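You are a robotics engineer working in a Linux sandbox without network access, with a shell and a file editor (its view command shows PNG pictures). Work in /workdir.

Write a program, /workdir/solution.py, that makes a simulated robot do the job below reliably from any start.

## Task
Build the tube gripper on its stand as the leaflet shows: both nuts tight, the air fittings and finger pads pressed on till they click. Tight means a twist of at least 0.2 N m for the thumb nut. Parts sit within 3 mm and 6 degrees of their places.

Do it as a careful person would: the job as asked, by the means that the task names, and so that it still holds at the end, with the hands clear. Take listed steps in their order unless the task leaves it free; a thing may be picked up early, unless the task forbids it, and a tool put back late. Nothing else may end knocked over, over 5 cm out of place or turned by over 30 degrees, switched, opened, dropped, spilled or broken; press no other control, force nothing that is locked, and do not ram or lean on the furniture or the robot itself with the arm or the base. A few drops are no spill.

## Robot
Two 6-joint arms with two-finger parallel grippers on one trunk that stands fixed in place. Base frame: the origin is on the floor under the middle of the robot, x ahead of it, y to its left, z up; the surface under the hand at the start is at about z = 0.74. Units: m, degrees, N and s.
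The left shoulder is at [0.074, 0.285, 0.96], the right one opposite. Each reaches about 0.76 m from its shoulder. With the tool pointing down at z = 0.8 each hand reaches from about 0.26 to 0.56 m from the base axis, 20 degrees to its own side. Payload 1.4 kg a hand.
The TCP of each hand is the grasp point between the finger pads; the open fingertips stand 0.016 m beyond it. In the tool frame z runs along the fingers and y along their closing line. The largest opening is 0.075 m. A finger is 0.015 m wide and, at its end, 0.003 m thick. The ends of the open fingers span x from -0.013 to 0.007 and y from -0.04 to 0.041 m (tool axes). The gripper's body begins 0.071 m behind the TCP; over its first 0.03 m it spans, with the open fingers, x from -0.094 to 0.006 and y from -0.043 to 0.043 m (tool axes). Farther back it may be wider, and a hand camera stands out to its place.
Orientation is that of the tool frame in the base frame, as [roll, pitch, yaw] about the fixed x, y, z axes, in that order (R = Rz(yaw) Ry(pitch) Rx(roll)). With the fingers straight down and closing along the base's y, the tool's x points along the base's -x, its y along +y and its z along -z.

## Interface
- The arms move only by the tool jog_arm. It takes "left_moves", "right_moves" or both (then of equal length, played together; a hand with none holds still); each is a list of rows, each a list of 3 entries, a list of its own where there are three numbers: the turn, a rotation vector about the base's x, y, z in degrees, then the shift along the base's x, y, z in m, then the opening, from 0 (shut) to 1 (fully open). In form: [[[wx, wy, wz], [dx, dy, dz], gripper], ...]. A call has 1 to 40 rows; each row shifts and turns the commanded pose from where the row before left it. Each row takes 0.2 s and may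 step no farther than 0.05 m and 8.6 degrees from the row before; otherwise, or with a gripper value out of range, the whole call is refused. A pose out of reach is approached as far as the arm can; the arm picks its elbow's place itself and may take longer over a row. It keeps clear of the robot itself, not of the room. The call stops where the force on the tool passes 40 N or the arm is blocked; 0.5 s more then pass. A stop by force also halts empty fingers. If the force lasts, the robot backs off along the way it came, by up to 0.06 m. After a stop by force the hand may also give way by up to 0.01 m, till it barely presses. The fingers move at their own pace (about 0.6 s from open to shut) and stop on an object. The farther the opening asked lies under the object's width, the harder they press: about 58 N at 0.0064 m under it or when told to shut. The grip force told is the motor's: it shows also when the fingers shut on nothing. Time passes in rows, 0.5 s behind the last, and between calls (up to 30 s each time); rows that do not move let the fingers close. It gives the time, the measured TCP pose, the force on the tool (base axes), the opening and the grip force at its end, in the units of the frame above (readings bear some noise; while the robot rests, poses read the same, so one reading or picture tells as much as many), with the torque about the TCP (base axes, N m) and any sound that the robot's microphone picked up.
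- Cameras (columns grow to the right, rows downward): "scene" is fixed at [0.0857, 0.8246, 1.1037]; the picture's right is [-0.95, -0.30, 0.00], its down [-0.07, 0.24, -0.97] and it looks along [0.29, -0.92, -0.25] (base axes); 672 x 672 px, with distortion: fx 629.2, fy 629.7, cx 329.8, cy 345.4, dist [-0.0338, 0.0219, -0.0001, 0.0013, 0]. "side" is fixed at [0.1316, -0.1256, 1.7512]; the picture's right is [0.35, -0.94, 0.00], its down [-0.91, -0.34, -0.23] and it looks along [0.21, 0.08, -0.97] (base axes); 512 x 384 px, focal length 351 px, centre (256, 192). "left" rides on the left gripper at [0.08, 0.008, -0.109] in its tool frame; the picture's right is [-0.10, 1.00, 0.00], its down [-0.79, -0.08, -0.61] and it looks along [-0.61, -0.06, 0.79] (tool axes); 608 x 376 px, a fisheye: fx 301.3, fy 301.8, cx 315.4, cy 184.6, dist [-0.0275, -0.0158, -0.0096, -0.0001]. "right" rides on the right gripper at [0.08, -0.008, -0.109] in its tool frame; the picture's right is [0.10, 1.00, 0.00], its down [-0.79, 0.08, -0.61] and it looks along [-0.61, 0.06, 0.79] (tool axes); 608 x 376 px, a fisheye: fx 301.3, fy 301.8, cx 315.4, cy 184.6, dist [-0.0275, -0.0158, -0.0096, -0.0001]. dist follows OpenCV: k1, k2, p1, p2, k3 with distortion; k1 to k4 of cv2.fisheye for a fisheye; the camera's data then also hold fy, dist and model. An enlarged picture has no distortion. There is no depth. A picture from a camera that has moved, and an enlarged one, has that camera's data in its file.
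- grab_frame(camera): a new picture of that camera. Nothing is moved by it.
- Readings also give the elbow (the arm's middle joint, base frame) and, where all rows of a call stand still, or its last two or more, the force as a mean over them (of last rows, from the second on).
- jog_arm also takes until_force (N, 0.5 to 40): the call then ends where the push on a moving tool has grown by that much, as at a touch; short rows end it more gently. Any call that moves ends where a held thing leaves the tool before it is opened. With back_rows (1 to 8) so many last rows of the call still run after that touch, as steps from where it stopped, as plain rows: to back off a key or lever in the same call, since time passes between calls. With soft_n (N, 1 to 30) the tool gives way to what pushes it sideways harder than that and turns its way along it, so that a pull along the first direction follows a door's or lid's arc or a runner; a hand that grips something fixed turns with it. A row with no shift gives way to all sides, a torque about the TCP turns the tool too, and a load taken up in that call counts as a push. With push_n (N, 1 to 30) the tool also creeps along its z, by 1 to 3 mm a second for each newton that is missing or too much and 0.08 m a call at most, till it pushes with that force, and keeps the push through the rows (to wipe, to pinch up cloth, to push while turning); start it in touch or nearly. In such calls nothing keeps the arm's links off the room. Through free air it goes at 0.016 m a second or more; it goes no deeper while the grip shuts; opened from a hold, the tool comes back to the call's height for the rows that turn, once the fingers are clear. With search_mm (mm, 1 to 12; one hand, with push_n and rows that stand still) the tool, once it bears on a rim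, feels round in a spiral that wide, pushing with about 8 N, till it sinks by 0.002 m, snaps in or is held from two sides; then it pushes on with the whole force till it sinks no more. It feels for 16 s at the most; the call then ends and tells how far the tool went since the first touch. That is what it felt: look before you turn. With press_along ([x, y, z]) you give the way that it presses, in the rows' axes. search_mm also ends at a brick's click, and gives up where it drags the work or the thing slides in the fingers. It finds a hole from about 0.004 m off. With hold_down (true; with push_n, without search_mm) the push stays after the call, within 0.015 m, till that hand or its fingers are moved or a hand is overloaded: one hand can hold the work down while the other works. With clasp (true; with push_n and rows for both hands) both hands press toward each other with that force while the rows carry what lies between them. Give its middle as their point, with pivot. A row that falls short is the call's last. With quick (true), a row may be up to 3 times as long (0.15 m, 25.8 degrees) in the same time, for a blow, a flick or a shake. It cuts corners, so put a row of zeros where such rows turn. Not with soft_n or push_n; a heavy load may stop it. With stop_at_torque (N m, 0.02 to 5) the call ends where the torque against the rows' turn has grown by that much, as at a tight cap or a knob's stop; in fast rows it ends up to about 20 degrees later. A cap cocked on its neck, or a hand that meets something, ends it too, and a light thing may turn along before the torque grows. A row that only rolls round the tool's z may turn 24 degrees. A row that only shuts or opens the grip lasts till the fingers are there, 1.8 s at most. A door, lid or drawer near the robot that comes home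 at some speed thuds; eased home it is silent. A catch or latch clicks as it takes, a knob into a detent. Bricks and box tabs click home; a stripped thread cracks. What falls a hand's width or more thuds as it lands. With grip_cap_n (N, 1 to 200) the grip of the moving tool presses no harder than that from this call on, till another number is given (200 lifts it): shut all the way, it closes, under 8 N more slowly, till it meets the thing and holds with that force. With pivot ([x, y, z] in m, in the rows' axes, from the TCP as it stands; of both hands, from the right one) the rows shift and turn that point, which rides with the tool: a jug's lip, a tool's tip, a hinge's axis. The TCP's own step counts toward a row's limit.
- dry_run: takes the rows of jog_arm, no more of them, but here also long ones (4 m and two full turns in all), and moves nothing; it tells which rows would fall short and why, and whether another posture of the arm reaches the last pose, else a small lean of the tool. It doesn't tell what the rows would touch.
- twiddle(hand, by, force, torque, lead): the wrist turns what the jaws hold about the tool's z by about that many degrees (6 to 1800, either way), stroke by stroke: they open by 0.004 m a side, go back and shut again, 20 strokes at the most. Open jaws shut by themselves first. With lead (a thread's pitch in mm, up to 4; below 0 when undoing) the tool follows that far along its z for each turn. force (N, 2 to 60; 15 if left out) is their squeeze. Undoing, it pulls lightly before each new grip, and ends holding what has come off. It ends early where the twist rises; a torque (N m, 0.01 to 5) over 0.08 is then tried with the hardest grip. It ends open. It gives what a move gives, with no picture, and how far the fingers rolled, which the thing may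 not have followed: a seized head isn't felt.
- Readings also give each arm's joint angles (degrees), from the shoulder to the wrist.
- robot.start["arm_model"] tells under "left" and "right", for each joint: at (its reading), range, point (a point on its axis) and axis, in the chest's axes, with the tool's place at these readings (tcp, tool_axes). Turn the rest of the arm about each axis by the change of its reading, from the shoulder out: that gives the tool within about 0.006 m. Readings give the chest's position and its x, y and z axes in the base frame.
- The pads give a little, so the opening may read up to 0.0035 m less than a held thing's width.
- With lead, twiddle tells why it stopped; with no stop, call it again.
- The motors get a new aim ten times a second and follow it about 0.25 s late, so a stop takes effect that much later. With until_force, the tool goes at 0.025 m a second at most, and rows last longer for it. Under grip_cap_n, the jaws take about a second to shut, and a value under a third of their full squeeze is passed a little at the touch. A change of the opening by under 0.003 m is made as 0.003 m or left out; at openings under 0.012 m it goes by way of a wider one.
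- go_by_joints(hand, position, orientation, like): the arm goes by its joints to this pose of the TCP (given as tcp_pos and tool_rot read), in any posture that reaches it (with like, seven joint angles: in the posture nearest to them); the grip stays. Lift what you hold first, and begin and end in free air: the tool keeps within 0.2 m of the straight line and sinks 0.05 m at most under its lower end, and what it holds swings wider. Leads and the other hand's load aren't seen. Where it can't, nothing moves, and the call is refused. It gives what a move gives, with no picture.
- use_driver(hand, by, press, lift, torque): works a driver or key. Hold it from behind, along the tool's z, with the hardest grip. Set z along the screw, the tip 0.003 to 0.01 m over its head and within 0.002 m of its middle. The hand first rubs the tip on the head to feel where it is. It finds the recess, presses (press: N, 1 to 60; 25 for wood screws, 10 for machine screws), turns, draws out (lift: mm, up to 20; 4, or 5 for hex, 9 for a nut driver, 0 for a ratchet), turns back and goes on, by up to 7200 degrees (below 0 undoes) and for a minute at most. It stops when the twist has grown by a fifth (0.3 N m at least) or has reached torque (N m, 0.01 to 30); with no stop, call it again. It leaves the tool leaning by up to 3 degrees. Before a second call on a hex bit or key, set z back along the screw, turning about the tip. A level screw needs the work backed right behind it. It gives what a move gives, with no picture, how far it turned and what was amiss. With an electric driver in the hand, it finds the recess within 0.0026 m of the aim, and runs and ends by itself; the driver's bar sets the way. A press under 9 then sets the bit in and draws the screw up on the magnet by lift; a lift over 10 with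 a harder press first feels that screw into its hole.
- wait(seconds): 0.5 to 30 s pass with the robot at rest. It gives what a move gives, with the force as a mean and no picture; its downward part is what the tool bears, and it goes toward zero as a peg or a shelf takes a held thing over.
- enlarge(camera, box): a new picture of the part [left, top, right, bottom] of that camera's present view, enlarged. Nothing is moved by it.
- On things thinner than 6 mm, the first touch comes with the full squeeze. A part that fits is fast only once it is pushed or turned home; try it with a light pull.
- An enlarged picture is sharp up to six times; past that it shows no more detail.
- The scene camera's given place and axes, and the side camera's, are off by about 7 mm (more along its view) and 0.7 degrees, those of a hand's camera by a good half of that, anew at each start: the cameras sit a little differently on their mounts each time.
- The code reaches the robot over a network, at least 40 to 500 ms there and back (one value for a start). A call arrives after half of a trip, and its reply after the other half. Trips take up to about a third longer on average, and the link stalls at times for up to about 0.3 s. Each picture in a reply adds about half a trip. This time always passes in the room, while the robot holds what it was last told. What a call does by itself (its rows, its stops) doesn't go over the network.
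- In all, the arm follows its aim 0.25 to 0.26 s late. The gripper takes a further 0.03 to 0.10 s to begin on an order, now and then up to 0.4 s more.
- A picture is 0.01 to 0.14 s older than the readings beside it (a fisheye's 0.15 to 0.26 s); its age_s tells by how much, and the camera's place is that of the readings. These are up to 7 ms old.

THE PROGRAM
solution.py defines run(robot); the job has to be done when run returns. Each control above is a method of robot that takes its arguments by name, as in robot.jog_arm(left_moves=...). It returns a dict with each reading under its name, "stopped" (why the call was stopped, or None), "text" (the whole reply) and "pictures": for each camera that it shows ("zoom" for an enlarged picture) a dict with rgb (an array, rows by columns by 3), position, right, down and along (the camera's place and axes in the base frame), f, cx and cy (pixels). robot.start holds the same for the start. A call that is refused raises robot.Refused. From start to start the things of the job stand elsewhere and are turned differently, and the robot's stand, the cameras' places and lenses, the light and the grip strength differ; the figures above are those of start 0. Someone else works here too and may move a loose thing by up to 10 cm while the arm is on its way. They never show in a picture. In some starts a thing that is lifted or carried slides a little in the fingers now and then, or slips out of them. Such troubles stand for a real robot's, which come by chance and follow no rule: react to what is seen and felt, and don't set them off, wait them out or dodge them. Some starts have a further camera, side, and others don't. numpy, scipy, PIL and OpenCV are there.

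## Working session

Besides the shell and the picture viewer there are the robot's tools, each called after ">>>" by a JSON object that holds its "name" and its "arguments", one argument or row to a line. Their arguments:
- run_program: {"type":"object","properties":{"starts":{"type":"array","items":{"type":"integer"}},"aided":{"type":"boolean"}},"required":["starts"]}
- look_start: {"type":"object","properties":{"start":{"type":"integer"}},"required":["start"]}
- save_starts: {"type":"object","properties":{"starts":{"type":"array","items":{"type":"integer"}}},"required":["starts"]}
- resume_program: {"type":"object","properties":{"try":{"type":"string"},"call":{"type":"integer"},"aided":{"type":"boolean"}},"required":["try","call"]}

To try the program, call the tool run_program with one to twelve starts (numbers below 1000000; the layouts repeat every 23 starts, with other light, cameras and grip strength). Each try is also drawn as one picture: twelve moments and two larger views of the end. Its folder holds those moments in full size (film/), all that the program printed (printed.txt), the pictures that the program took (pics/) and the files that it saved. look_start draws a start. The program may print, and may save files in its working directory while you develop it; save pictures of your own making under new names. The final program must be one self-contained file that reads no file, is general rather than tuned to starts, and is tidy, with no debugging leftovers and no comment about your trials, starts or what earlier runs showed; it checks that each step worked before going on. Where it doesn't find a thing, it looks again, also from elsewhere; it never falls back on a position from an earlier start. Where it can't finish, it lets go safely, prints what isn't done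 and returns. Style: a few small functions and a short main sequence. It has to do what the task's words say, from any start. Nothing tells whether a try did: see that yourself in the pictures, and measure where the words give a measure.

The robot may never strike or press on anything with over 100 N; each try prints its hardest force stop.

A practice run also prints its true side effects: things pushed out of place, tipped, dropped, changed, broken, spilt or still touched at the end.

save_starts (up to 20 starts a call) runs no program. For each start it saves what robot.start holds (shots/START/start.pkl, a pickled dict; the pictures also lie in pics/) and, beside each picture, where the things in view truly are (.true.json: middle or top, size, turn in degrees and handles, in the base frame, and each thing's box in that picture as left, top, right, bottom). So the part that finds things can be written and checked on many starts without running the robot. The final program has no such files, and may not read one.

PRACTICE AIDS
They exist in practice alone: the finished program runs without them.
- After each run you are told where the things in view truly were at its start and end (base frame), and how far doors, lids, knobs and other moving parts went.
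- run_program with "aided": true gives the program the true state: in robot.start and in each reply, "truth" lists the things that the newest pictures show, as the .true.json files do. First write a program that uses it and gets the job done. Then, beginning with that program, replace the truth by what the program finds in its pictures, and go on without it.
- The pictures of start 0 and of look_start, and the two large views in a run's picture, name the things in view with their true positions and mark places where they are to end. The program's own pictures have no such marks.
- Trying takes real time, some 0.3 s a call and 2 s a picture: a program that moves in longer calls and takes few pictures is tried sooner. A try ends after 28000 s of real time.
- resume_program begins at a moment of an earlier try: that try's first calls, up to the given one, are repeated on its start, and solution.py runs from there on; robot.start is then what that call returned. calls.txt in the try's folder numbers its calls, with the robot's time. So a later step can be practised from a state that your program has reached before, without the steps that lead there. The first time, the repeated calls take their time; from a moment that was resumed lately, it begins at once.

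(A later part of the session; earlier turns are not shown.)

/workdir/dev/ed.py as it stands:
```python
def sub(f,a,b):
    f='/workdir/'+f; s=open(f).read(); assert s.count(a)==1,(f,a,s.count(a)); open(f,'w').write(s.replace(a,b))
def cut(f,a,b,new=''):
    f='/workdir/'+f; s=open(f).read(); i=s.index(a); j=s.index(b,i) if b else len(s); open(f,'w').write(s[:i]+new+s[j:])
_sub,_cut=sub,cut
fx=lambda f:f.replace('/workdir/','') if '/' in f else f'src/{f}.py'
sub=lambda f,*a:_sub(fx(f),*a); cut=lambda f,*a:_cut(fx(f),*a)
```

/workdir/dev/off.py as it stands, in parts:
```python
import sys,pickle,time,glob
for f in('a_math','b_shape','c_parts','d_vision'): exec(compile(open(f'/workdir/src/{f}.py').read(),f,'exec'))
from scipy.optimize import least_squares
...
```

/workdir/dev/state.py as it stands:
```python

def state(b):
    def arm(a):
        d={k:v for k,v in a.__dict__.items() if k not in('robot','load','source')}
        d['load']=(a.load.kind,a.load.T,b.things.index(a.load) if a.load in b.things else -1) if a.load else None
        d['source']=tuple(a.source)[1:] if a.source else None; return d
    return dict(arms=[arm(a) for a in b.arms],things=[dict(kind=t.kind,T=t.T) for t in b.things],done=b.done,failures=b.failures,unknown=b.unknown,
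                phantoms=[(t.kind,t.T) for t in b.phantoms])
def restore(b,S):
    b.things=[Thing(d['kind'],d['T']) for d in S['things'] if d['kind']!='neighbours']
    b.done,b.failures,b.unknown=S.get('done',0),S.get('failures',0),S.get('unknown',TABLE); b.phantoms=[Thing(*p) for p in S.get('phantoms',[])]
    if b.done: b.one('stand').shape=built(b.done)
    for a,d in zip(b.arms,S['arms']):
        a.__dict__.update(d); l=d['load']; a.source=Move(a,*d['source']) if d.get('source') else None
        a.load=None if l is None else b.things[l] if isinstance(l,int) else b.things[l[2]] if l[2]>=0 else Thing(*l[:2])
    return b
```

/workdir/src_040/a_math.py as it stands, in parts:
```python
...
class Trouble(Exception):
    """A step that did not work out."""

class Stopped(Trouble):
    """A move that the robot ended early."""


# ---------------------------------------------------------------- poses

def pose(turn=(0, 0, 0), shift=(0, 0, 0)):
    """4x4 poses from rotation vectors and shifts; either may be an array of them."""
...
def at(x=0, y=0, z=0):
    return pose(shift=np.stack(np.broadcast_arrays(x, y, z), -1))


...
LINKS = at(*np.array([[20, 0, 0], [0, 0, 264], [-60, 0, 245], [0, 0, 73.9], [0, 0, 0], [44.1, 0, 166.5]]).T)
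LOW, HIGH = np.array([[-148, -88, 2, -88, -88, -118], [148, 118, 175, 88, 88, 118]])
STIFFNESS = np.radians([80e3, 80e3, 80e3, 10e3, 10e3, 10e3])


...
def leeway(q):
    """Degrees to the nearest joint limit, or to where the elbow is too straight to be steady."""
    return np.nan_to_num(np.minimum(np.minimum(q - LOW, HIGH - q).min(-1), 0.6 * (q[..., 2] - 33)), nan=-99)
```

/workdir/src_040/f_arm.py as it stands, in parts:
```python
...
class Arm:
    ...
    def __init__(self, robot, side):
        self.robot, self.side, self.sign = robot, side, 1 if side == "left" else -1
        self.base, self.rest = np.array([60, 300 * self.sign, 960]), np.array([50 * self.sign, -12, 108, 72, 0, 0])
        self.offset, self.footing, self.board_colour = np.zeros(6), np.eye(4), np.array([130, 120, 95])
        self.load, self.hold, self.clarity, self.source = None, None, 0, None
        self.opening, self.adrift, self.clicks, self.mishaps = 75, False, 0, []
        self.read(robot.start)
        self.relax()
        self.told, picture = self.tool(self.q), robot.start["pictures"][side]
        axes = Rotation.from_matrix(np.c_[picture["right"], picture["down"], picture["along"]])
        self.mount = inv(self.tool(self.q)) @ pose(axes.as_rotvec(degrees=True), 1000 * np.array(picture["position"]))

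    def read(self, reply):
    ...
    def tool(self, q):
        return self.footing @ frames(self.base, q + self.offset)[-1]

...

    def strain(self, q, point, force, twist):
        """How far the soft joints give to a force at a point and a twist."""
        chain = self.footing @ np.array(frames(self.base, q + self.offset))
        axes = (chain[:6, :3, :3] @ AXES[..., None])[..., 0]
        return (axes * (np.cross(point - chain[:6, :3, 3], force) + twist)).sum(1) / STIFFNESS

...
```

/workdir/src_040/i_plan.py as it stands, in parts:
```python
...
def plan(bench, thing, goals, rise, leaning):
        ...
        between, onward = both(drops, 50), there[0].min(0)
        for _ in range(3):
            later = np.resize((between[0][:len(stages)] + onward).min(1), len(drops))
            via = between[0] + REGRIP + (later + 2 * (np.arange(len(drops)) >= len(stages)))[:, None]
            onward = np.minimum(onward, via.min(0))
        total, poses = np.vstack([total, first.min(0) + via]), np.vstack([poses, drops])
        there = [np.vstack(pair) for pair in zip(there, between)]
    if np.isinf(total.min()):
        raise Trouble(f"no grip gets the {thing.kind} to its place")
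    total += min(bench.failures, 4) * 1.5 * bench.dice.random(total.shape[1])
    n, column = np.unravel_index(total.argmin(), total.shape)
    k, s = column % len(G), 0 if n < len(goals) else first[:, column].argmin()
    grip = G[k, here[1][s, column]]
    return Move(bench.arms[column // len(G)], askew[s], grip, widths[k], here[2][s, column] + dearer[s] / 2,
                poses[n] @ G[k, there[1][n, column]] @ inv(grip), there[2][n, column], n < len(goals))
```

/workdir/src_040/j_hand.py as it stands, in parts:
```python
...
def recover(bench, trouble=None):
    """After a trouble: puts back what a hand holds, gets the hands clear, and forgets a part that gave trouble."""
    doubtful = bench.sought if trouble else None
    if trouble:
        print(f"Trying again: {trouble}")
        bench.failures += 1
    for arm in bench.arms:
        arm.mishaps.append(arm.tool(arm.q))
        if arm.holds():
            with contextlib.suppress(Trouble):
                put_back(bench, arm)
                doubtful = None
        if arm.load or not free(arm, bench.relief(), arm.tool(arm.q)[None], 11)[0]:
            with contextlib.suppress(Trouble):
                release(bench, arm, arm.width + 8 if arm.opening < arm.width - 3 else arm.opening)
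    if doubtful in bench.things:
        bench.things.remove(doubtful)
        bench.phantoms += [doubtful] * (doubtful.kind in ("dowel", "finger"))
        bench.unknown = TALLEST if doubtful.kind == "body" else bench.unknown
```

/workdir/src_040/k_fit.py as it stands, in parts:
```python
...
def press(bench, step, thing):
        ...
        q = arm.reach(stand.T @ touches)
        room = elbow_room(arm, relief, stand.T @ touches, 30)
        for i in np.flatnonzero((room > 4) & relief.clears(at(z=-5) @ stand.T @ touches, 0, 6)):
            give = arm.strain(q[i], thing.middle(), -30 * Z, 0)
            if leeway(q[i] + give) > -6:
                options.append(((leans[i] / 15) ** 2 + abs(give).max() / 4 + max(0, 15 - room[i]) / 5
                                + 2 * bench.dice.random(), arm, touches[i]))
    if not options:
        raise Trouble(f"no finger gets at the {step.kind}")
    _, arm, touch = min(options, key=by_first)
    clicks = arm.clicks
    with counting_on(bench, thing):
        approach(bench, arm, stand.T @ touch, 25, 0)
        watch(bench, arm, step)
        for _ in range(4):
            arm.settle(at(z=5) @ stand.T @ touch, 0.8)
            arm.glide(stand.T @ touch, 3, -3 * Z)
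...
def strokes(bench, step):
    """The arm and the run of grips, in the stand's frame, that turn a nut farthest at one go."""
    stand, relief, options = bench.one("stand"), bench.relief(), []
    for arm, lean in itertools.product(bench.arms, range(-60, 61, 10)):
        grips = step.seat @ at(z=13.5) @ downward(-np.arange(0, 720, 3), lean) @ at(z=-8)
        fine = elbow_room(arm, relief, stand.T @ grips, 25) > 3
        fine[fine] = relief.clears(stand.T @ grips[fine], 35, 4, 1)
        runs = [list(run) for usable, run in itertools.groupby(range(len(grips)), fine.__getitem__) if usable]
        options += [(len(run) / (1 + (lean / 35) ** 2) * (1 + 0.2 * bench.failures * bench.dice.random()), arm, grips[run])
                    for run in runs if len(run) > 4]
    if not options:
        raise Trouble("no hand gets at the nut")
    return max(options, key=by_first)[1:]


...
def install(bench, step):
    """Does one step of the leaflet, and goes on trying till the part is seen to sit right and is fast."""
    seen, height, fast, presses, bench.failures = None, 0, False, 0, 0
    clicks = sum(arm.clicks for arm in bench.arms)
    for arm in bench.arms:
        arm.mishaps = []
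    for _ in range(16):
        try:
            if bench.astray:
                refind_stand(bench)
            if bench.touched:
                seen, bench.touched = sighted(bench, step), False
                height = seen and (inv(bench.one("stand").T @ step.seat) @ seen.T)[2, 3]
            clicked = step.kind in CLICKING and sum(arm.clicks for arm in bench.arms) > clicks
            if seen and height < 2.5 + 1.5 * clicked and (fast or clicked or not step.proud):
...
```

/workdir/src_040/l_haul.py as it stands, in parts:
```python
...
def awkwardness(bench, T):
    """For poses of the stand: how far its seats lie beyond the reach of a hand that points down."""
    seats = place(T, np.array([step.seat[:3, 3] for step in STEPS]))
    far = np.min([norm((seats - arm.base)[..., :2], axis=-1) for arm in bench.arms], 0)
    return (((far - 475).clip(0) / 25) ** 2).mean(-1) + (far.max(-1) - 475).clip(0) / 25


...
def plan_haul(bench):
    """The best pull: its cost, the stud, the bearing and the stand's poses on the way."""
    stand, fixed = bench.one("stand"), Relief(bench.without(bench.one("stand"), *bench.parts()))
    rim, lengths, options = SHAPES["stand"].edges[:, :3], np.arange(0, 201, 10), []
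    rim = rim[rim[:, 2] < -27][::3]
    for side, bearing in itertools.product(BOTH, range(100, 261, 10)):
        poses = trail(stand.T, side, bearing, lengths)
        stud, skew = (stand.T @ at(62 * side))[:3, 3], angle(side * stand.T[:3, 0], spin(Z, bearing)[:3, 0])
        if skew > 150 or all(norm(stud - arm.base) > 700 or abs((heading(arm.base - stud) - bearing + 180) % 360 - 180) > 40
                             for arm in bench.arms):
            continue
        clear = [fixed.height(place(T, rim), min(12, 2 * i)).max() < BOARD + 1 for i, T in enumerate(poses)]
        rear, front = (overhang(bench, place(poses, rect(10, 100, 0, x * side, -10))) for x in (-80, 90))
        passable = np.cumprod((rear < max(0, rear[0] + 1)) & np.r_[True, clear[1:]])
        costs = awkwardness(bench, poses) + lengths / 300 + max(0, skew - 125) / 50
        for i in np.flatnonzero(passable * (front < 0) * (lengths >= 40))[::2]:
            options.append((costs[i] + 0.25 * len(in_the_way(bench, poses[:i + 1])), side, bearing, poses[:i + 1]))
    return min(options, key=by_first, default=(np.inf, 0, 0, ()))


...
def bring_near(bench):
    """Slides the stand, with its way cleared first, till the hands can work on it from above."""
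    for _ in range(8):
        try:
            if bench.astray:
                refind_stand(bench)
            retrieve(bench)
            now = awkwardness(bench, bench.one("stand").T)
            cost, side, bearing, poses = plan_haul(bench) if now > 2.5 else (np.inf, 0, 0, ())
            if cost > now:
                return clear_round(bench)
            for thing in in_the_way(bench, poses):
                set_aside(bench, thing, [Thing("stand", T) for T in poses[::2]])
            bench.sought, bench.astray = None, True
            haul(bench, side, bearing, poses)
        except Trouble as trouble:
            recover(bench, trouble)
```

```bash
cd /workdir; cat > /tmp/e.py <<'E'
exec(open('/workdir/dev/ed.py').read())
import re
sub('a_math','''class Stopped(Trouble):
    """A move that the robot ended early."""
''','''class Stopped(Trouble):
    """A move that the robot ended early."""


class Unreachable(Trouble):
    """A place that no hand gets at."""
''')
s=open('/workdir/src/a_math.py').read()
s=re.sub(r'def leeway\(q\):\n.*\n.*\n\n\n?','',s); open('/workdir/src/a_math.py','w').write(s)
for f in ('g_space','h_look','i_plan','j_hand','k_fit','l_haul'):
    p=f'/workdir/src/{f}.py'; s=open(p).read(); open(p,'w').write(s.replace('leeway(','arm.leeway('))
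sub('f_arm','''    def strain(self, q''','''    def leeway(self, q):
        """Degrees to the nearest joint limit, or to where the elbow is too straight to be steady."""
        elbow = 0.6 * (q[..., 2] - self.straightest)
        return np.nan_to_num(np.minimum(np.minimum(q - LOW, HIGH - q).min(-1), elbow), nan=-99)

    def strain(self, q''')
sub('f_arm','self.opening, self.adrift, self.clicks, self.mishaps = 75, False, 0, []','self.opening, self.adrift, self.clicks, self.mishaps, self.straightest = 75, False, 0, [], STRAIGHTEST')
sub('a_math','[148, 118, 175, 88, 88, 118]])\n','[148, 118, 175, 88, 88, 118]])\nSTRAIGHTEST = 33\n')
sub('i_plan','raise Trouble(f"no grip gets','raise Unreachable(f"no grip gets')
sub('k_fit','raise Trouble(f"no finger gets','raise Unreachable(f"no finger gets')
sub('k_fit','raise Trouble("no hand gets','raise Unreachable("no hand gets')
sub('k_fit','        arm.mishaps = []\n','        arm.mishaps, arm.straightest = [], STRAIGHTEST\n')
sub('l_haul','raise Trouble("no hand gets','raise Unreachable("no hand gets')
sub('j_hand','''        arm.mishaps.append(arm.tool(arm.q))
''','''        arm.mishaps.append(arm.tool(arm.q))
        arm.straightest = max(21, arm.straightest - 4 * isinstance(trouble, Unreachable))
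''')
sub('l_haul','''        costs = awkwardness(bench, poses) + lengths / 300 + max(0, skew - 125) / 50
''','''        costs = awkwardness(bench, poses) + lengths / 300 + max(0, skew - 125) / 50
        costs += 6 * (rear[0] > 10)  # trailing feet that stand off the board catch on its edge
''')
sub('l_haul','if now > 2.5 else','if now > 1.3 else')
E
python /tmp/e.py; tail -8 src/a_math.py; grep -n "Arm.leeway\|def leeway" src/*; sed -i 's/^    return b$/    return b/' dev/state.py; ./build.sh; (python dev/mock.py 6 9 15 > /tmp/k1 &  python dev/mock.py 18 11 1 > /tmp/k2; wait); cat /tmp/k1 /tmp/k2 | cut -c1-420
```

```text
    upper, fore = 264, np.hypot(60, 245)
    cosine = (r * r + z * z - upper ** 2 - fore ** 2) / (2 * upper * fore)
    bend = np.arccos(np.where(abs(cosine) < 1, cosine, np.nan))
    shoulder = np.arctan2(r, z) - np.arctan2(fore * np.sin(bend), upper + fore * np.cos(bend))
    elbow = bend + np.arctan2(60, 245)
    return np.stack([yaw, *np.degrees([shoulder, elbow, pitch - shoulder - elbow, side]), roll], -1)


src/f_arm.py:40:    def leeway(self, q):
6 863s cpu144 awk17.9 A:bod l15/15 A:dow l0/0 A:nut l0/0 HAULl(130,190) awk0.0 |dow l0/0 |dow l0/0 |spa l0/0 |bod l15/15 |nut l15/15 [l78° lean0] |nut l0/0 [l54° lean10] |sen l30/30> l15/15 |sen r15/15> l15/15 |red r14/15> l45/45 |blu r14/15> l45/45 |fin l45/45 |fin r15/15> l45/45 |pad l0/0> l45/45 |pad r30/30>~ l45/45
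9 772s cpu92 awk4.1 A:dow l15/15 HAULl(200,100) awk0.0 |dow l15/15 |dow l0/0 |spa l0/0> l0/0 |bod l30/30> l15/15 |nut l30/30 [l48° lean0] |nut l15/15 [l57° lean20] |sen l30/30 |sen l30/30 |red l31/60 |blu r16/15> l45/45 |fin l15/15 |fin l30/30>~ l45/45 |pad l30/45>~ l15/15 |pad l45/30> l15/15
15 787s cpu113 awk26.1 A:bod l30/30 A:fin l0/0 A:pad l0/0 A:nut l0/0 A:blu l1/0 HAULl(160,200) awk1.1 |dow l30/30 |dow l15/15 |spa l19/0>~ l15/15 |bod l0/0 |nut l15/15 [l42° lean10] |nut l0/0 [l51° lean20] |sen r60/60 |sen r45/45 |red r14/15> l45/45 |blu l30/60 |fin l15/15 |fin l15/15 |pad l0/0> l45/45 |pad l30/45> l15/15
18 754s cpu124 awk25.4 A:red l31/30 HAULl(130,190) awk1.2 |dow l45/45 |dow l15/15 |spa l11/0 |bod l30/30> l15/15 |nut l0/0 [l81° lean0] |nut l0/0 [l72° lean0] |sen l45/45 |sen l45/45 |red r45/45 |blu l31/60 |fin r30/30 |fin l15/15 |pad r15/15> l45/45> l15/15 |pad l45/45> l15/15
11 728s cpu105 awk2.5 A:blu l14/15 HAULl(150,80) awk0.0 |dow l15/15 |dow l45/45 |spa l18/15 |bod l67/9> l36/15 |nut l45/45 [l51° lean10] |nut l15/15 [l66° lean0] |sen l15/15 |sen r30/30> l15/15 |red l46/45 |blu l30/60 |fin l15/15 |fin l15/15 |pad l45/30> l15/15 |pad r45/45> l45/30> l15/15
1 687s cpu95 awk8.0 HAULl(190,100) awk0.1 |dow l0/0 |dow l0/0 |spa l8/0 |bod l45/45 |nut l0/0 [l45° lean10] |nut l15/15 [l117° lean50] |sen l15/15 |sen l30/30 |red r29/30> l45/45 |blu r44/45> l45/45 |fin l15/15 |fin l15/15 |pad r45/30> l15/15 |pad l45/45>~ l45/45
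```

```bash
cd /workdir; cat mk.sh build.sh; ./mk.sh "dict(fails=9,tmax=3600,vmax=480)"; tail -5 solution.py | cut -c1-200; python -c "import solution"; rm -rf src_041; cp -r src src_041
```

```text
#!/bin/bash
# dev build: ./mk.sh "dict(resume='...',stage=3)" [extra files]
cd /workdir; echo "DEVCFG=${1:-dict()}" > /tmp/cfg.py; shift; ./build.sh dev/state.py dev/devlog.py /tmp/cfg.py "$@"
#!/bin/bash
cd /workdir; cat src/*.py "$@" > solution.py; python -c "compile(open('solution.py').read(),'s','exec')"
        print(f'DevStop {e}. Done {b.done}'); return
    except Exception:
        P(traceback.format_exc()); print('CRASH',traceback.format_exc()[-300:]); return
    stow(b); P('END')
DEVCFG=dict(fails=9,tmax=3600,vmax=480)
```

>>> {"name": "run_program", "arguments": {
  "starts": [20,21,22,52,78,84,64,80,50,70,83,49]
}}

```text
start 20: the program ran to its end; ended at 1630 s after 925 calls; force stops 0; side effects: none; picture: runs/041_start20/film.png
truly, at the start (base frame, m): gripper stand middle [0.466, 0.176, 0.782], turned -16.0 degrees; spacer plate middle [0.293, 0.175, 0.756], turned 93.0 degrees; gripper body middle [0.519, 0.37, 0.81], turned -42.0 degrees; dowel pin middle [0.585, -0.081, 0.766], turned 75.0 degrees; jaw sensor middle [0.464, 0.023, 0.772], turned -92.0 degrees; gripper finger middle [0.338, -0.039, 0.767], turned 1.0 degrees; dowel pin middle [0.493, -0.036, 0.766], turned 83.0 degrees; jaw sensor middle [0.463, -0.022, 0.772], turned -92.0 degrees; gripper finger middle [0.621, 0.066, 0.748], turned -128.0 degrees; thumb nut middle [0.423, -0.014, 0.758], turned -24.0 degrees; red air fitting middle [0.5, -0.069, 0.757], turned -108.0 degrees; finger pad middle [0.378, 0.355, 0.758], turned -44.0 degrees; thumb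 nut middle [0.308, 0.032, 0.758], turned 88.0 degrees; blue air fitting middle [0.284, -0.078, 0.757], turned 174.0 degrees; finger pad middle [0.324, -0.08, 0.758], turned 142.0 degrees; beige kit board middle [0.433, 0.159, 0.752], turned -92.0 degrees
truly, at the end (base frame, m): gripper stand middle [0.466, 0.176, 0.782], turned -16.0 degrees; spacer plate middle [0.469, 0.185, 0.787], turned -16.0 degrees; gripper body middle [0.467, 0.18, 0.853], turned -16.0 degrees; dowel pin middle [0.437, 0.206, 0.785], turned 162.0 degrees; jaw sensor middle [0.493, 0.211, 0.845], turned -15.0 degrees; gripper finger middle [0.452, 0.191, 0.886], turned -16.0 degrees; jaw sensor middle [0.462, 0.22, 0.845], turned -16.0 degrees; gripper finger middle [0.486, 0.181, 0.886], turned 164.0 degrees; thumb nut middle [0.409, 0.203, 0.808], turned -93.0 degrees; red air fitting middle [0.442, 0.152, 0.848], turned -156.0 degrees; finger pad middle [0.486, 0.181, 0.913], turned 162.0 degrees; thumb nut middle [0.528, 0.168, 0.808], turned -12.0 degrees; blue air fitting middle [0.473, 0.143, 0.848], turned -137.0 degrees; finger pad middle [0.451, 0.191, 0.913], turned -16.0 degrees; brown mailer left front ear middle [0.318, -0.405, 0.741], turned to -0.0 degrees (shut 90.0, open 0.0); brown mailer front wall middle [0.317, -0.54, 0.741], turned to 0.0 degrees (shut 90.0, open 0.0)
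truly, parts that move: brown mailer left front ear turns from 90 (shut) to 0 (open) degrees: -0 at the start, -0 to -0 on the way, -0 at the end; brown mailer left inner wall turns from 90 (shut) to 0 (open) degrees: 0 at the start, 0 to 0 on the way, 0 at the end; brown mailer front wall turns from 90 (shut) to 0 (open) degrees: 0 at the start, 0 to 0 on the way, 0 at the end
The gripper is built.

start 21: the program ran to its end; ended at 1623 s after 901 calls; force stops 1, the hardest at 40 N; side effects: none; picture: runs/041_start21/film.png
truly, at the start (base frame, m): gripper stand middle [0.525, 0.205, 0.782], turned -90.0 degrees; spacer plate middle [0.485, 0.44, 0.762], turned 85.0 degrees; gripper body middle [0.588, 0.449, 0.81], turned -93.0 degrees; dowel pin middle [0.651, 0.202, 0.766], turned 49.0 degrees; jaw sensor middle [0.534, 0.07, 0.772], turned -90.0 degrees; gripper finger middle [0.38, 0.273, 0.767], turned 36.0 degrees; dowel pin middle [0.384, 0.002, 0.766], turned -98.0 degrees; jaw sensor middle [0.534, 0.025, 0.772], turned -90.0 degrees; gripper finger middle [0.439, 0.14, 0.767], turned 45.0 degrees; thumb nut middle [0.654, 0.134, 0.758], turned -54.0 degrees; red air fitting middle [0.474, -0.078, 0.757], turned -166.0 degrees; finger pad middle [0.38, 0.207, 0.758], turned 126.0 degrees; thumb nut middle [0.395, -0.036, 0.758], turned -124.0 degrees; blue air fitting middle [0.677, -0.005, 0.747], turned 15.0 degrees; finger pad middle [0.397, 0.061, 0.758], turned -131.0 degrees; brown mailer left front ear middle [0.368, -0.355, 0.741], turned to -0.0 degrees (shut 90.0, open 0.0)
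truly, at the end (base frame, m): gripper stand middle [0.491, 0.219, 0.782], turned -69.0 degrees; spacer plate middle [0.501, 0.222, 0.787], turned -68.0 degrees; gripper body middle [0.495, 0.22, 0.853], turned -68.0 degrees; dowel pin middle [0.498, 0.26, 0.785], turned -3.0 degrees; jaw sensor middle [0.535, 0.218, 0.845], turned -68.0 degrees; gripper finger middle [0.494, 0.238, 0.886], turned -69.0 degrees; dowel pin middle [0.524, 0.193, 0.785], turned 87.0 degrees; jaw sensor middle [0.523, 0.248, 0.845], turned -68.0 degrees; gripper finger middle [0.508, 0.205, 0.886], turned -68.0 degrees; thumb nut middle [0.478, 0.28, 0.808], turned -120.0 degrees; red air fitting middle [0.458, 0.222, 0.848], turned -112.0 degrees; finger pad middle [0.508, 0.205, 0.913], turned 112.0 degrees; thumb nut middle [0.523, 0.164, 0.808], turned -124.0 degrees; blue air fitting middle [0.47, 0.192, 0.848], turned 52.0 degrees; finger pad middle [0.494, 0.239, 0.913], turned 112.0 degrees; brown mailer front wall middle [0.367, -0.49, 0.741], turned to 0.0 degrees (shut 90.0, open 0.0)
truly, parts that move: brown mailer left front ear turns from 90 (shut) to 0 (open) degrees: -0 at the start, -0 to -0 on the way, -0 at the end; brown mailer front wall turns from 90 (shut) to 0 (open) degrees: 0 at the start, 0 to 0 on the way, 0 at the end
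The gripper is built.

start 22: the program ran to its end; ended at 2234 s after 1106 calls; force stops 0; side effects: none; picture: runs/041_start22/film.png
truly, at the start (base frame, m): gripper stand middle [0.561, 0.089, 0.781], turned -14.0 degrees; spacer plate middle [0.289, 0.294, 0.756], turned -57.0 degrees; gripper body middle [0.591, 0.275, 0.81], turned 83.0 degrees; dowel pin middle [0.439, -0.252, 0.744], turned -177.0 degrees; jaw sensor middle [0.479, -0.068, 0.772], turned -87.0 degrees; gripper finger middle [0.404, 0.245, 0.767], turned -31.0 degrees; dowel pin middle [0.354, 0.097, 0.766], turned 122.0 degrees; jaw sensor middle [0.481, -0.113, 0.772], turned -87.0 degrees; gripper finger middle [0.322, -0.18, 0.767], turned 31.0 degrees; thumb nut middle [0.308, 0.092, 0.758], turned 45.0 degrees; red air fitting middle [0.607, -0.23, 0.757], turned -169.0 degrees; finger pad middle [0.277, 0.049, 0.758], turned 170.0 degrees; thumb nut middle [0.368, -0.071, 0.758], turned 149.0 degrees; blue air fitting middle [0.397, -0.151, 0.757], turned -135.0 degrees; finger pad middle [0.518, -0.027, 0.758], turned -26.0 degrees; beige kit board middle [0.437, 0.065, 0.752], turned -87.0 degrees
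truly, at the end (base frame, m): gripper stand middle [0.475, 0.162, 0.782], turned 57.0 degrees; spacer plate middle [0.466, 0.167, 0.787], turned 57.0 degrees; gripper body middle [0.471, 0.164, 0.853], turned 57.0 degrees; dowel pin middle [0.477, 0.203, 0.785], turned -83.0 degrees; jaw sensor middle [0.449, 0.198, 0.845], turned 57.0 degrees; gripper finger middle [0.456, 0.152, 0.886], turned -123.0 degrees; dowel pin middle [0.438, 0.143, 0.785], turned 134.0 degrees; jaw sensor middle [0.432, 0.171, 0.845], turned -122.0 degrees; gripper finger middle [0.476, 0.182, 0.886], turned 57.0 degrees; thumb nut middle [0.433, 0.115, 0.808], turned -78.0 degrees; red air fitting middle [0.491, 0.132, 0.848], turned -112.0 degrees; finger pad middle [0.476, 0.182, 0.913], turned -123.0 degrees; thumb nut middle [0.501, 0.219, 0.808], turned -19.0 degrees; blue air fitting middle [0.508, 0.159, 0.848], turned -99.0 degrees; finger pad middle [0.456, 0.152, 0.913], turned -123.0 degrees; brown mailer left front ear middle [0.318, -0.505, 0.741], turned to -0.0 degrees (shut 90.0, open 0.0)
truly, parts that move: brown mailer left front ear turns from 90 (shut) to 0 (open) degrees: -0 at the start, -0 to -0 on the way, -0 at the end; brown mailer left inner wall turns from 90 (shut) to 0 (open) degrees: 0 at the start, 0 to 0 on the way, 0 at the end
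The gripper is built.

start 52: the program ran to its end; ended at 1792 s after 1023 calls; force stops 0; side effects: none; picture: runs/041_start52/film.png
truly, at the start (base frame, m): gripper stand middle [0.591, 0.133, 0.78], turned 161.0 degrees; spacer plate middle [0.324, 0.328, 0.756], turned -175.0 degrees; gripper body middle [0.546, 0.38, 0.81], turned -166.0 degrees; dowel pin middle [0.341, 0.075, 0.766], turned -99.0 degrees; jaw sensor middle [0.485, -0.019, 0.772], turned -87.0 degrees; gripper finger middle [0.396, -0.218, 0.748], turned -32.0 degrees; dowel pin middle [0.448, 0.093, 0.766], turned -177.0 degrees; jaw sensor middle [0.487, -0.064, 0.772], turned -87.0 degrees; gripper finger middle [0.265, 0.026, 0.748], turned -19.0 degrees; thumb nut middle [0.42, -0.026, 0.758], turned -137.0 degrees; red air fitting middle [0.262, 0.075, 0.747], turned 64.0 degrees; finger pad middle [0.315, 0.168, 0.758], turned 167.0 degrees; thumb nut middle [0.433, 0.154, 0.758], turned 127.0 degrees; blue air fitting middle [0.511, -0.1, 0.757], turned -128.0 degrees; finger pad middle [0.597, -0.062, 0.758], turned 72.0 degrees; brown mailer left front ear middle [0.318, -0.455, 0.741], turned to -0.0 degrees (shut 90.0, open 0.0)
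truly, at the end (base frame, m): gripper stand middle [0.477, 0.207, 0.782], turned -137.0 degrees; spacer plate middle [0.485, 0.2, 0.787], turned -137.0 degrees; gripper body middle [0.48, 0.204, 0.853], turned -136.0 degrees; dowel pin middle [0.518, 0.216, 0.785], turned 120.0 degrees; jaw sensor middle [0.494, 0.166, 0.845], turned -135.0 degrees; gripper finger middle [0.497, 0.213, 0.886], turned -137.0 degrees; dowel pin middle [0.465, 0.167, 0.785], turned -102.0 degrees; jaw sensor middle [0.517, 0.188, 0.845], turned -136.0 degrees; gripper finger middle [0.471, 0.187, 0.886], turned 43.0 degrees; thumb nut middle [0.529, 0.242, 0.808], turned -148.0 degrees; red air fitting middle [0.468, 0.24, 0.848], turned -41.0 degrees; finger pad middle [0.497, 0.212, 0.913], turned -137.0 degrees; thumb nut middle [0.439, 0.157, 0.808], turned 62.0 degrees; blue air fitting middle [0.445, 0.218, 0.848], turned -112.0 degrees; finger pad middle [0.471, 0.187, 0.913], turned -137.0 degrees; brown mailer left front ear middle [0.318, -0.455, 0.741], turned to -0.0 degrees (shut 90.0, open 0.0)
truly, parts that move: brown mailer left front ear turns from 90 (shut) to 0 (open) degrees: -0 at the start, -0 to -0 on the way, -0 at the end; brown mailer left inner wall turns from 90 (shut) to 0 (open) degrees: 0 at the start, 0 to 0 on the way, 0 at the end
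The gripper is built.

start 78: the program ran to its end; ended at 2104 s after 1053 calls; force stops 0; side effects: none; picture: runs/041_start78/film.png
truly, at the start (base frame, m): gripper stand middle [0.539, 0.214, 0.781], turned 164.0 degrees; spacer plate middle [0.304, 0.392, 0.756], turned 60.0 degrees; gripper body middle [0.56, 0.41, 0.81], turned -34.0 degrees; dowel pin middle [0.524, 0.041, 0.766], turned 73.0 degrees; jaw sensor middle [0.442, 0.014, 0.772], turned -93.0 degrees; gripper finger middle [0.283, 0.024, 0.767], turned 139.0 degrees; dowel pin middle [0.518, 0.079, 0.766], turned -87.0 degrees; jaw sensor middle [0.439, -0.031, 0.772], turned -93.0 degrees; gripper finger middle [0.224, 0.205, 0.75], turned -103.0 degrees; thumb nut middle [0.432, -0.138, 0.758], turned 179.0 degrees; red air fitting middle [0.273, -0.117, 0.757], turned 16.0 degrees; finger pad middle [0.304, 0.238, 0.758], turned 36.0 degrees; thumb nut middle [0.459, -0.093, 0.758], turned 30.0 degrees; blue air fitting middle [0.254, 0.071, 0.757], turned -27.0 degrees; finger pad middle [0.337, -0.112, 0.758], turned 68.0 degrees; beige kit board middle [0.414, 0.15, 0.752], turned -93.0 degrees
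truly, at the end (base frame, m): gripper stand middle [0.478, 0.19, 0.782], turned 124.0 degrees; spacer plate middle [0.47, 0.185, 0.787], turned 124.0 degrees; gripper body middle [0.475, 0.188, 0.853], turned 124.0 degrees; jaw sensor middle [0.454, 0.154, 0.845], turned -56.0 degrees; gripper finger middle [0.48, 0.17, 0.886], turned -55.0 degrees; jaw sensor middle [0.436, 0.18, 0.845], turned -55.0 degrees; gripper finger middle [0.46, 0.199, 0.886], turned 125.0 degrees; thumb nut middle [0.435, 0.236, 0.808], turned 128.0 degrees; red air fitting middle [0.512, 0.194, 0.848], turned 81.0 degrees; finger pad middle [0.481, 0.17, 0.913], turned 123.0 degrees; thumb nut middle [0.504, 0.133, 0.808], turned 47.0 degrees; blue air fitting middle [0.494, 0.22, 0.848], turned 126.0 degrees; finger pad middle [0.46, 0.199, 0.913], turned -56.0 degrees; brown mailer left front ear middle [0.268, -0.405, 0.741], turned to -0.0 degrees (shut 90.0, open 0.0); brown mailer front wall middle [0.267, -0.54, 0.741], turned to 0.0 degrees (shut 90.0, open 0.0); brown mailer left outer wall middle [0.365, -0.4, 0.741], turned to 0.0 degrees (shut 90.0, open 0.0)
truly, parts that move: brown mailer left front ear turns from 90 (shut) to 0 (open) degrees: -0 at the start, -0 to -0 on the way, -0 at the end; brown mailer left outer wall turns from 90 (shut) to 0 (open) degrees: 0 at the start, 0 to 0 on the way, 0 at the end; brown mailer left inner wall turns from 90 (shut) to 0 (open) degrees: 0 at the start, 0 to 0 on the way, 0 at the end; brown mailer front wall turns from 90 (shut) to 0 (open) degrees: 0 at the start, 0 to 0 on the way, 0 at the end
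The gripper is built.

start 84: the program ran to its end; ended at 1819 s after 1033 calls; force stops 0; side effects: none; picture: runs/041_start84/film.png
truly, at the start (base frame, m): gripper stand middle [0.589, 0.075, 0.782], turned -98.0 degrees; spacer plate middle [0.422, 0.338, 0.763], turned 14.0 degrees; gripper body middle [0.612, 0.251, 0.81], turned -176.0 degrees; dowel pin middle [0.488, -0.063, 0.766], turned -163.0 degrees; jaw sensor middle [0.54, -0.057, 0.772], turned -90.0 degrees; gripper finger middle [0.372, 0.003, 0.767], turned 47.0 degrees; dowel pin middle [0.37, -0.08, 0.766], turned -176.0 degrees; jaw sensor middle [0.54, -0.102, 0.772], turned -90.0 degrees; gripper finger middle [0.481, 0.214, 0.767], turned -75.0 degrees; thumb nut middle [0.436, -0.034, 0.758], turned -61.0 degrees; red air fitting middle [0.507, -0.21, 0.757], turned -32.0 degrees; finger pad middle [0.369, 0.093, 0.758], turned -47.0 degrees; thumb nut middle [0.488, 0.122, 0.758], turned 102.0 degrees; blue air fitting middle [0.424, 0.047, 0.757], turned 104.0 degrees; finger pad middle [0.346, 0.212, 0.758], turned 177.0 degrees; beige kit board middle [0.505, 0.078, 0.752], turned -90.0 degrees
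truly, at the end (base frame, m): gripper stand middle [0.451, 0.091, 0.782], turned -50.0 degrees; spacer plate middle [0.459, 0.097, 0.787], turned -50.0 degrees; gripper body middle [0.455, 0.093, 0.853], turned -50.0 degrees; dowel pin middle [0.444, 0.132, 0.785], turned -153.0 degrees; jaw sensor middle [0.493, 0.104, 0.845], turned -50.0 degrees; gripper finger middle [0.471, 0.083, 0.886], turned -50.0 degrees; dowel pin middle [0.49, 0.077, 0.785], turned -167.0 degrees; jaw sensor middle [0.472, 0.129, 0.845], turned 130.0 degrees; gripper finger middle [0.448, 0.111, 0.886], turned -50.0 degrees; thumb nut middle [0.498, 0.05, 0.808], turned -111.0 degrees; red air fitting middle [0.418, 0.083, 0.848], turned -151.0 degrees; finger pad middle [0.448, 0.111, 0.913], turned 130.0 degrees; thumb nut middle [0.419, 0.145, 0.808], turned 128.0 degrees; blue air fitting middle [0.439, 0.059, 0.848], turned -126.0 degrees; finger pad middle [0.471, 0.083, 0.913], turned 130.0 degrees; brown mailer left front ear middle [0.368, -0.505, 0.741], turned to -0.0 degrees (shut 90.0, open 0.0)
truly, parts that move: brown mailer left front ear turns from 90 (shut) to 0 (open) degrees: -0 at the start, -0 to -0 on the way, -0 at the end
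The gripper is built.

start 64: the program ran to its end; ended at 1950 s after 1128 calls; force stops 1, the hardest at 40 N; side effects: none; picture: runs/041_start64/film.png
truly, at the start (base frame, m): gripper stand middle [0.564, -0.002, 0.781], turned -12.0 degrees; spacer plate middle [0.342, 0.31, 0.76], turned 10.0 degrees; gripper body middle [0.581, 0.236, 0.81], turned -44.0 degrees; dowel pin middle [0.26, 0.074, 0.744], turned 88.0 degrees; jaw sensor middle [0.471, -0.099, 0.772], turned -90.0 degrees; gripper finger middle [0.377, -0.315, 0.757], turned -76.0 degrees; dowel pin middle [0.311, -0.143, 0.766], turned 58.0 degrees; jaw sensor middle [0.47, -0.144, 0.772], turned -90.0 degrees; gripper finger middle [0.334, 0.176, 0.767], turned 139.0 degrees; thumb nut middle [0.334, 0.02, 0.758], turned 27.0 degrees; red air fitting middle [0.587, 0.129, 0.757], turned 95.0 degrees; finger pad middle [0.566, -0.241, 0.758], turned 61.0 degrees; thumb nut middle [0.286, -0.081, 0.758], turned -129.0 degrees; blue air fitting middle [0.343, -0.035, 0.757], turned 92.0 degrees; finger pad middle [0.329, 0.12, 0.758], turned 67.0 degrees; beige kit board middle [0.436, 0.036, 0.752], turned -90.0 degrees
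truly, at the end (base frame, m): gripper stand middle [0.44, 0.082, 0.782], turned 36.0 degrees; spacer plate middle [0.434, 0.09, 0.787], turned 36.0 degrees; gripper body middle [0.437, 0.086, 0.853], turned 36.0 degrees; dowel pin middle [0.457, 0.121, 0.785], turned -27.0 degrees; jaw sensor middle [0.428, 0.125, 0.845], turned -143.0 degrees; gripper finger middle [0.419, 0.08, 0.886], turned 36.0 degrees; dowel pin middle [0.399, 0.078, 0.785], turned 81.0 degrees; jaw sensor middle [0.402, 0.106, 0.845], turned -142.0 degrees; gripper finger middle [0.448, 0.101, 0.886], turned 36.0 degrees; thumb nut middle [0.384, 0.054, 0.808], turned -11.0 degrees; red air fitting middle [0.444, 0.049, 0.848], turned -54.0 degrees; finger pad middle [0.419, 0.08, 0.913], turned -143.0 degrees; thumb nut middle [0.484, 0.127, 0.808], turned 35.0 degrees; blue air fitting middle [0.47, 0.068, 0.848], turned -81.0 degrees; finger pad middle [0.448, 0.101, 0.913], turned -144.0 degrees; brown mailer left front ear middle [0.318, -0.555, 0.741], turned to -0.0 degrees (shut 90.0, open 0.0)
truly, parts that move: brown mailer left front ear turns from 90 (shut) to 0 (open) degrees: -0 at the start, -0 to -0 on the way, -0 at the end; brown mailer left inner wall turns from 90 (shut) to 0 (open) degrees: 0 at the start, 0 to 0 on the way, 0 at the end
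The gripper is built.

start 80: the program ran to its end; ended at 1928 s after 931 calls; force stops 0; side effects: none; picture: runs/041_start80/film.png
truly, at the start (base frame, m): gripper stand middle [0.507, 0.14, 0.782], turned -91.0 degrees; spacer plate middle [0.4, 0.426, 0.759], turned -120.0 degrees; gripper body middle [0.66, 0.34, 0.809], turned -143.0 degrees; dowel pin middle [0.37, -0.151, 0.766], turned 125.0 degrees; jaw sensor middle [0.515, 0.005, 0.772], turned -91.0 degrees; gripper finger middle [0.333, 0.288, 0.767], turned 72.0 degrees; dowel pin middle [0.515, -0.121, 0.766], turned -140.0 degrees; jaw sensor middle [0.515, -0.04, 0.772], turned -91.0 degrees; gripper finger middle [0.448, 0.015, 0.767], turned -82.0 degrees; thumb nut middle [0.627, 0.051, 0.758], turned 100.0 degrees; red air fitting middle [0.619, 0.089, 0.757], turned 18.0 degrees; finger pad middle [0.396, -0.18, 0.75], turned -102.0 degrees; thumb nut middle [0.371, -0.007, 0.758], turned 162.0 degrees; blue air fitting middle [0.407, 0.157, 0.757], turned -138.0 degrees; finger pad middle [0.632, -0.1, 0.758], turned -13.0 degrees; beige kit board middle [0.482, 0.14, 0.752], turned -91.0 degrees
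truly, at the end (base frame, m): gripper stand middle [0.482, 0.168, 0.782], turned -74.0 degrees; spacer plate middle [0.491, 0.171, 0.787], turned -74.0 degrees; gripper body middle [0.486, 0.169, 0.853], turned -74.0 degrees; dowel pin middle [0.512, 0.139, 0.785], turned 141.0 degrees; jaw sensor middle [0.526, 0.164, 0.845], turned -74.0 degrees; gripper finger middle [0.497, 0.153, 0.886], turned -74.0 degrees; dowel pin middle [0.492, 0.208, 0.785], turned -64.0 degrees; jaw sensor middle [0.517, 0.194, 0.845], turned -74.0 degrees; gripper finger middle [0.486, 0.188, 0.886], turned -73.0 degrees; thumb nut middle [0.475, 0.231, 0.808], turned 1.0 degrees; red air fitting middle [0.449, 0.175, 0.848], turned -92.0 degrees; finger pad middle [0.497, 0.153, 0.913], turned -73.0 degrees; thumb nut middle [0.509, 0.111, 0.808], turned 152.0 degrees; blue air fitting middle [0.458, 0.144, 0.848], turned -145.0 degrees; finger pad middle [0.487, 0.188, 0.913], turned -74.0 degrees; brown mailer left front ear middle [0.368, -0.455, 0.741], turned to -0.0 degrees (shut 90.0, open 0.0)
truly, parts that move: brown mailer left front ear turns from 90 (shut) to 0 (open) degrees: -0 at the start, -0 to -0 on the way, -0 at the end; brown mailer left inner wall turns from 90 (shut) to 0 (open) degrees: 0 at the start, 0 to 0 on the way, 0 at the end
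The gripper is built.

start 50: the program ran to its end; ended at 2028 s after 1093 calls; force stops 3, the hardest at 40 N; side effects: none; picture: runs/041_start50/film.png
truly, at the start (base frame, m): gripper stand middle [0.554, 0.028, 0.781], turned -178.0 degrees; spacer plate middle [0.391, 0.329, 0.758], turned -102.0 degrees; gripper body middle [0.608, 0.243, 0.81], turned 24.0 degrees; dowel pin middle [0.274, -0.026, 0.756], turned -58.0 degrees; jaw sensor middle [0.495, -0.103, 0.772], turned -90.0 degrees; gripper finger middle [0.514, -0.295, 0.748], turned -72.0 degrees; dowel pin middle [0.393, -0.064, 0.766], turned -153.0 degrees; jaw sensor middle [0.495, -0.148, 0.772], turned -90.0 degrees; gripper finger middle [0.43, -0.026, 0.767], turned -168.0 degrees; thumb nut middle [0.289, -0.081, 0.75], turned -129.0 degrees; red air fitting middle [0.422, -0.093, 0.757], turned 149.0 degrees; finger pad middle [0.283, -0.16, 0.75], turned -170.0 degrees; thumb nut middle [0.358, -0.199, 0.758], turned 29.0 degrees; blue air fitting middle [0.596, -0.168, 0.757], turned 132.0 degrees; finger pad middle [0.371, 0.114, 0.758], turned -107.0 degrees; beige kit board middle [0.46, 0.032, 0.752], turned -90.0 degrees
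truly, at the end (base frame, m): gripper stand middle [0.426, 0.065, 0.782], turned -120.0 degrees; spacer plate middle [0.434, 0.06, 0.787], turned -120.0 degrees; gripper body middle [0.429, 0.063, 0.853], turned -120.0 degrees; dowel pin middle [0.426, 0.024, 0.785], turned -42.0 degrees; jaw sensor middle [0.453, 0.031, 0.845], turned -120.0 degrees; gripper finger middle [0.425, 0.045, 0.886], turned 59.0 degrees; dowel pin middle [0.462, 0.086, 0.785], turned -166.0 degrees; jaw sensor middle [0.469, 0.059, 0.845], turned 60.0 degrees; gripper finger middle [0.443, 0.076, 0.886], turned -120.0 degrees; thumb nut middle [0.403, 0.007, 0.808], turned 130.0 degrees; red air fitting middle [0.407, 0.094, 0.848], turned 64.0 degrees; finger pad middle [0.425, 0.045, 0.913], turned -120.0 degrees; thumb nut middle [0.466, 0.113, 0.808], turned -102.0 degrees; blue air fitting middle [0.391, 0.067, 0.848], turned -155.0 degrees; finger pad middle [0.443, 0.076, 0.913], turned 58.0 degrees; brown mailer left front ear middle [0.318, -0.555, 0.741], turned to -0.0 degrees (shut 90.0, open 0.0)
truly, parts that move: brown mailer left front ear turns from 90 (shut) to 0 (open) degrees: -0 at the start, -0 to -0 on the way, -0 at the end; brown mailer left inner wall turns from 90 (shut) to 0 (open) degrees: 0 at the start, 0 to 0 on the way, 0 at the end
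The gripper is built.

start 70: the program ran to its end; ended at 1870 s after 986 calls; force stops 1, the hardest at 40 N; side effects: none; picture: runs/041_start70/film.png
truly, at the start (base frame, m): gripper stand middle [0.574, 0.289, 0.782], turned -180.0 degrees; spacer plate middle [0.434, 0.502, 0.757], turned -67.0 degrees; gripper body middle [0.623, 0.47, 0.81], turned -67.0 degrees; dowel pin middle [0.385, -0.043, 0.766], turned -36.0 degrees; jaw sensor middle [0.53, 0.065, 0.772], turned -90.0 degrees; gripper finger middle [0.345, -0.034, 0.767], turned -160.0 degrees; dowel pin middle [0.329, 0.016, 0.756], turned -82.0 degrees; jaw sensor middle [0.53, 0.02, 0.772], turned -90.0 degrees; gripper finger middle [0.417, 0.151, 0.767], turned -89.0 degrees; thumb nut middle [0.414, 0.078, 0.758], turned 26.0 degrees; red air fitting middle [0.477, -0.117, 0.747], turned -103.0 degrees; finger pad middle [0.373, 0.041, 0.758], turned 160.0 degrees; thumb nut middle [0.347, 0.206, 0.758], turned -16.0 degrees; blue air fitting middle [0.569, 0.047, 0.757], turned -36.0 degrees; finger pad middle [0.672, 0.157, 0.75], turned 31.0 degrees; brown mailer left front ear middle [0.368, -0.355, 0.741], turned to -0.0 degrees (shut 90.0, open 0.0)
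truly, at the end (base frame, m): gripper stand middle [0.479, 0.274, 0.782], turned -177.0 degrees; spacer plate middle [0.479, 0.264, 0.787], turned -177.0 degrees; gripper body middle [0.479, 0.27, 0.853], turned -177.0 degrees; dowel pin middle [0.516, 0.255, 0.785], turned 10.0 degrees; jaw sensor middle [0.464, 0.233, 0.845], turned -177.0 degrees; gripper finger middle [0.461, 0.264, 0.886], turned -177.0 degrees; dowel pin middle [0.444, 0.251, 0.785], turned 88.0 degrees; jaw sensor middle [0.496, 0.234, 0.845], turned -177.0 degrees; gripper finger middle [0.497, 0.265, 0.886], turned 2.0 degrees; thumb nut middle [0.417, 0.261, 0.808], turned 8.0 degrees; red air fitting middle [0.493, 0.305, 0.848], turned 167.0 degrees; finger pad middle [0.461, 0.264, 0.913], turned -178.0 degrees; thumb nut middle [0.541, 0.267, 0.808], turned 38.0 degrees; blue air fitting middle [0.461, 0.304, 0.848], turned 79.0 degrees; finger pad middle [0.497, 0.265, 0.913], turned 3.0 degrees; brown mailer front wall middle [0.367, -0.49, 0.741], turned to 0.0 degrees (shut 90.0, open 0.0)
truly, parts that move: brown mailer left front ear turns from 90 (shut) to 0 (open) degrees: -0 at the start, -0 to -0 on the way, -0 at the end; brown mailer front wall turns from 90 (shut) to 0 (open) degrees: 0 at the start, 0 to 0 on the way, 0 at the end; brown mailer left inner wall turns from 90 (shut) to 0 (open) degrees: 0 at the start, 0 to 0 on the way, 0 at the end
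The gripper is built.

start 83: the program ran to its end; ended at 1696 s after 889 calls; force stops 0; side effects: none; picture: runs/041_start83/film.png
truly, at the start (base frame, m): gripper stand middle [0.462, 0.067, 0.782], turned -89.0 degrees; spacer plate middle [0.36, 0.35, 0.759], turned 47.0 degrees; gripper body middle [0.652, 0.199, 0.798], turned -96.0 degrees; dowel pin middle [0.378, 0.177, 0.766], turned -16.0 degrees; jaw sensor middle [0.474, -0.068, 0.772], turned -89.0 degrees; gripper finger middle [0.361, 0.115, 0.767], turned 111.0 degrees; dowel pin middle [0.419, -0.099, 0.766], turned 162.0 degrees; jaw sensor middle [0.475, -0.113, 0.772], turned -89.0 degrees; gripper finger middle [0.574, -0.064, 0.767], turned 94.0 degrees; thumb nut middle [0.36, 0.036, 0.758], turned 84.0 degrees; red air fitting middle [0.61, -0.092, 0.751], turned -74.0 degrees; finger pad middle [0.291, 0.047, 0.758], turned -145.0 degrees; thumb nut middle [0.266, -0.152, 0.753], turned 89.0 degrees; blue air fitting middle [0.586, -0.197, 0.757], turned -92.0 degrees; finger pad middle [0.588, 0.068, 0.758], turned -123.0 degrees; beige kit board middle [0.437, 0.066, 0.752], turned -89.0 degrees
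truly, at the end (base frame, m): gripper stand middle [0.462, 0.067, 0.782], turned -89.0 degrees; spacer plate middle [0.472, 0.067, 0.787], turned -89.0 degrees; gripper body middle [0.466, 0.067, 0.853], turned -89.0 degrees; dowel pin middle [0.482, 0.103, 0.785], turned -93.0 degrees; jaw sensor middle [0.503, 0.052, 0.845], turned -90.0 degrees; gripper finger middle [0.472, 0.049, 0.886], turned 91.0 degrees; dowel pin middle [0.483, 0.031, 0.785], turned 180.0 degrees; jaw sensor middle [0.502, 0.084, 0.845], turned -89.0 degrees; gripper finger middle [0.471, 0.085, 0.886], turned 91.0 degrees; thumb nut middle [0.471, 0.129, 0.808], turned -117.0 degrees; red air fitting middle [0.432, 0.082, 0.848], turned -161.0 degrees; finger pad middle [0.472, 0.049, 0.913], turned 90.0 degrees; thumb nut middle [0.473, 0.005, 0.808], turned -63.0 degrees; blue air fitting middle [0.432, 0.05, 0.848], turned 145.0 degrees; finger pad middle [0.471, 0.085, 0.913], turned 92.0 degrees; brown mailer left front ear middle [0.318, -0.505, 0.741], turned to -0.0 degrees (shut 90.0, open 0.0)
truly, parts that move: brown mailer left front ear turns from 90 (shut) to 0 (open) degrees: -0 at the start, -0 to -0 on the way, -0 at the end; brown mailer left inner wall turns from 90 (shut) to 0 (open) degrees: 0 at the start, 0 to 0 on the way, 0 at the end
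The gripper is built.

start 49: the program ran to its end; ended at 2044 s after 1045 calls; force stops 0; side effects: none; picture: runs/041_start49/film.png
truly, at the start (base frame, m): gripper stand middle [0.527, 0.102, 0.782], turned 9.0 degrees; spacer plate middle [0.367, 0.383, 0.761], turned -164.0 degrees; gripper body middle [0.554, 0.311, 0.81], turned -29.0 degrees; dowel pin middle [0.599, -0.091, 0.766], turned 128.0 degrees; jaw sensor middle [0.48, -0.025, 0.772], turned -92.0 degrees; gripper finger middle [0.425, -0.12, 0.767], turned 93.0 degrees; dowel pin middle [0.315, 0.066, 0.766], turned 107.0 degrees; jaw sensor middle [0.478, -0.07, 0.772], turned -92.0 degrees; gripper finger middle [0.353, -0.148, 0.767], turned -33.0 degrees; thumb nut middle [0.613, -0.053, 0.752], turned 48.0 degrees; red air fitting middle [0.275, 0.044, 0.75], turned 138.0 degrees; finger pad middle [0.309, 0.122, 0.758], turned -146.0 degrees; thumb nut middle [0.275, -0.032, 0.753], turned -134.0 degrees; blue air fitting middle [0.439, -0.176, 0.757], turned 37.0 degrees; finger pad middle [0.575, -0.1, 0.758], turned 59.0 degrees; beige kit board middle [0.45, 0.111, 0.752], turned -92.0 degrees
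truly, at the end (base frame, m): gripper stand middle [0.452, 0.143, 0.782], turned -10.0 degrees; spacer plate middle [0.454, 0.153, 0.787], turned -10.0 degrees; gripper body middle [0.453, 0.147, 0.853], turned -10.0 degrees; jaw sensor middle [0.475, 0.181, 0.845], turned 170.0 degrees; gripper finger middle [0.436, 0.156, 0.886], turned 171.0 degrees; dowel pin middle [0.491, 0.158, 0.785], turned -53.0 degrees; jaw sensor middle [0.443, 0.186, 0.845], turned 170.0 degrees; gripper finger middle [0.472, 0.15, 0.886], turned -9.0 degrees; thumb nut middle [0.392, 0.164, 0.808], turned 20.0 degrees; red air fitting middle [0.431, 0.117, 0.848], turned 7.0 degrees; finger pad middle [0.472, 0.15, 0.913], turned 171.0 degrees; thumb nut middle [0.514, 0.142, 0.808], turned 129.0 degrees; blue air fitting middle [0.463, 0.111, 0.848], turned -138.0 degrees; finger pad middle [0.436, 0.156, 0.913], turned -10.0 degrees; brown mailer left front ear middle [0.318, -0.455, 0.741], turned to -0.0 degrees (shut 90.0, open 0.0); brown mailer front wall middle [0.317, -0.59, 0.741], turned to 0.0 degrees (shut 90.0, open 0.0)
truly, parts that move: brown mailer left front ear turns from 90 (shut) to 0 (open) degrees: -0 at the start, -0 to -0 on the way, -0 at the end; brown mailer left inner wall turns from 90 (shut) to 0 (open) degrees: 0 at the start, 0 to 0 on the way, 0 at the end; brown mailer front wall turns from 90 (shut) to 0 (open) degrees: 0 at the start, 0 to 0 on the way, 0 at the end
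The gripper is built.
```

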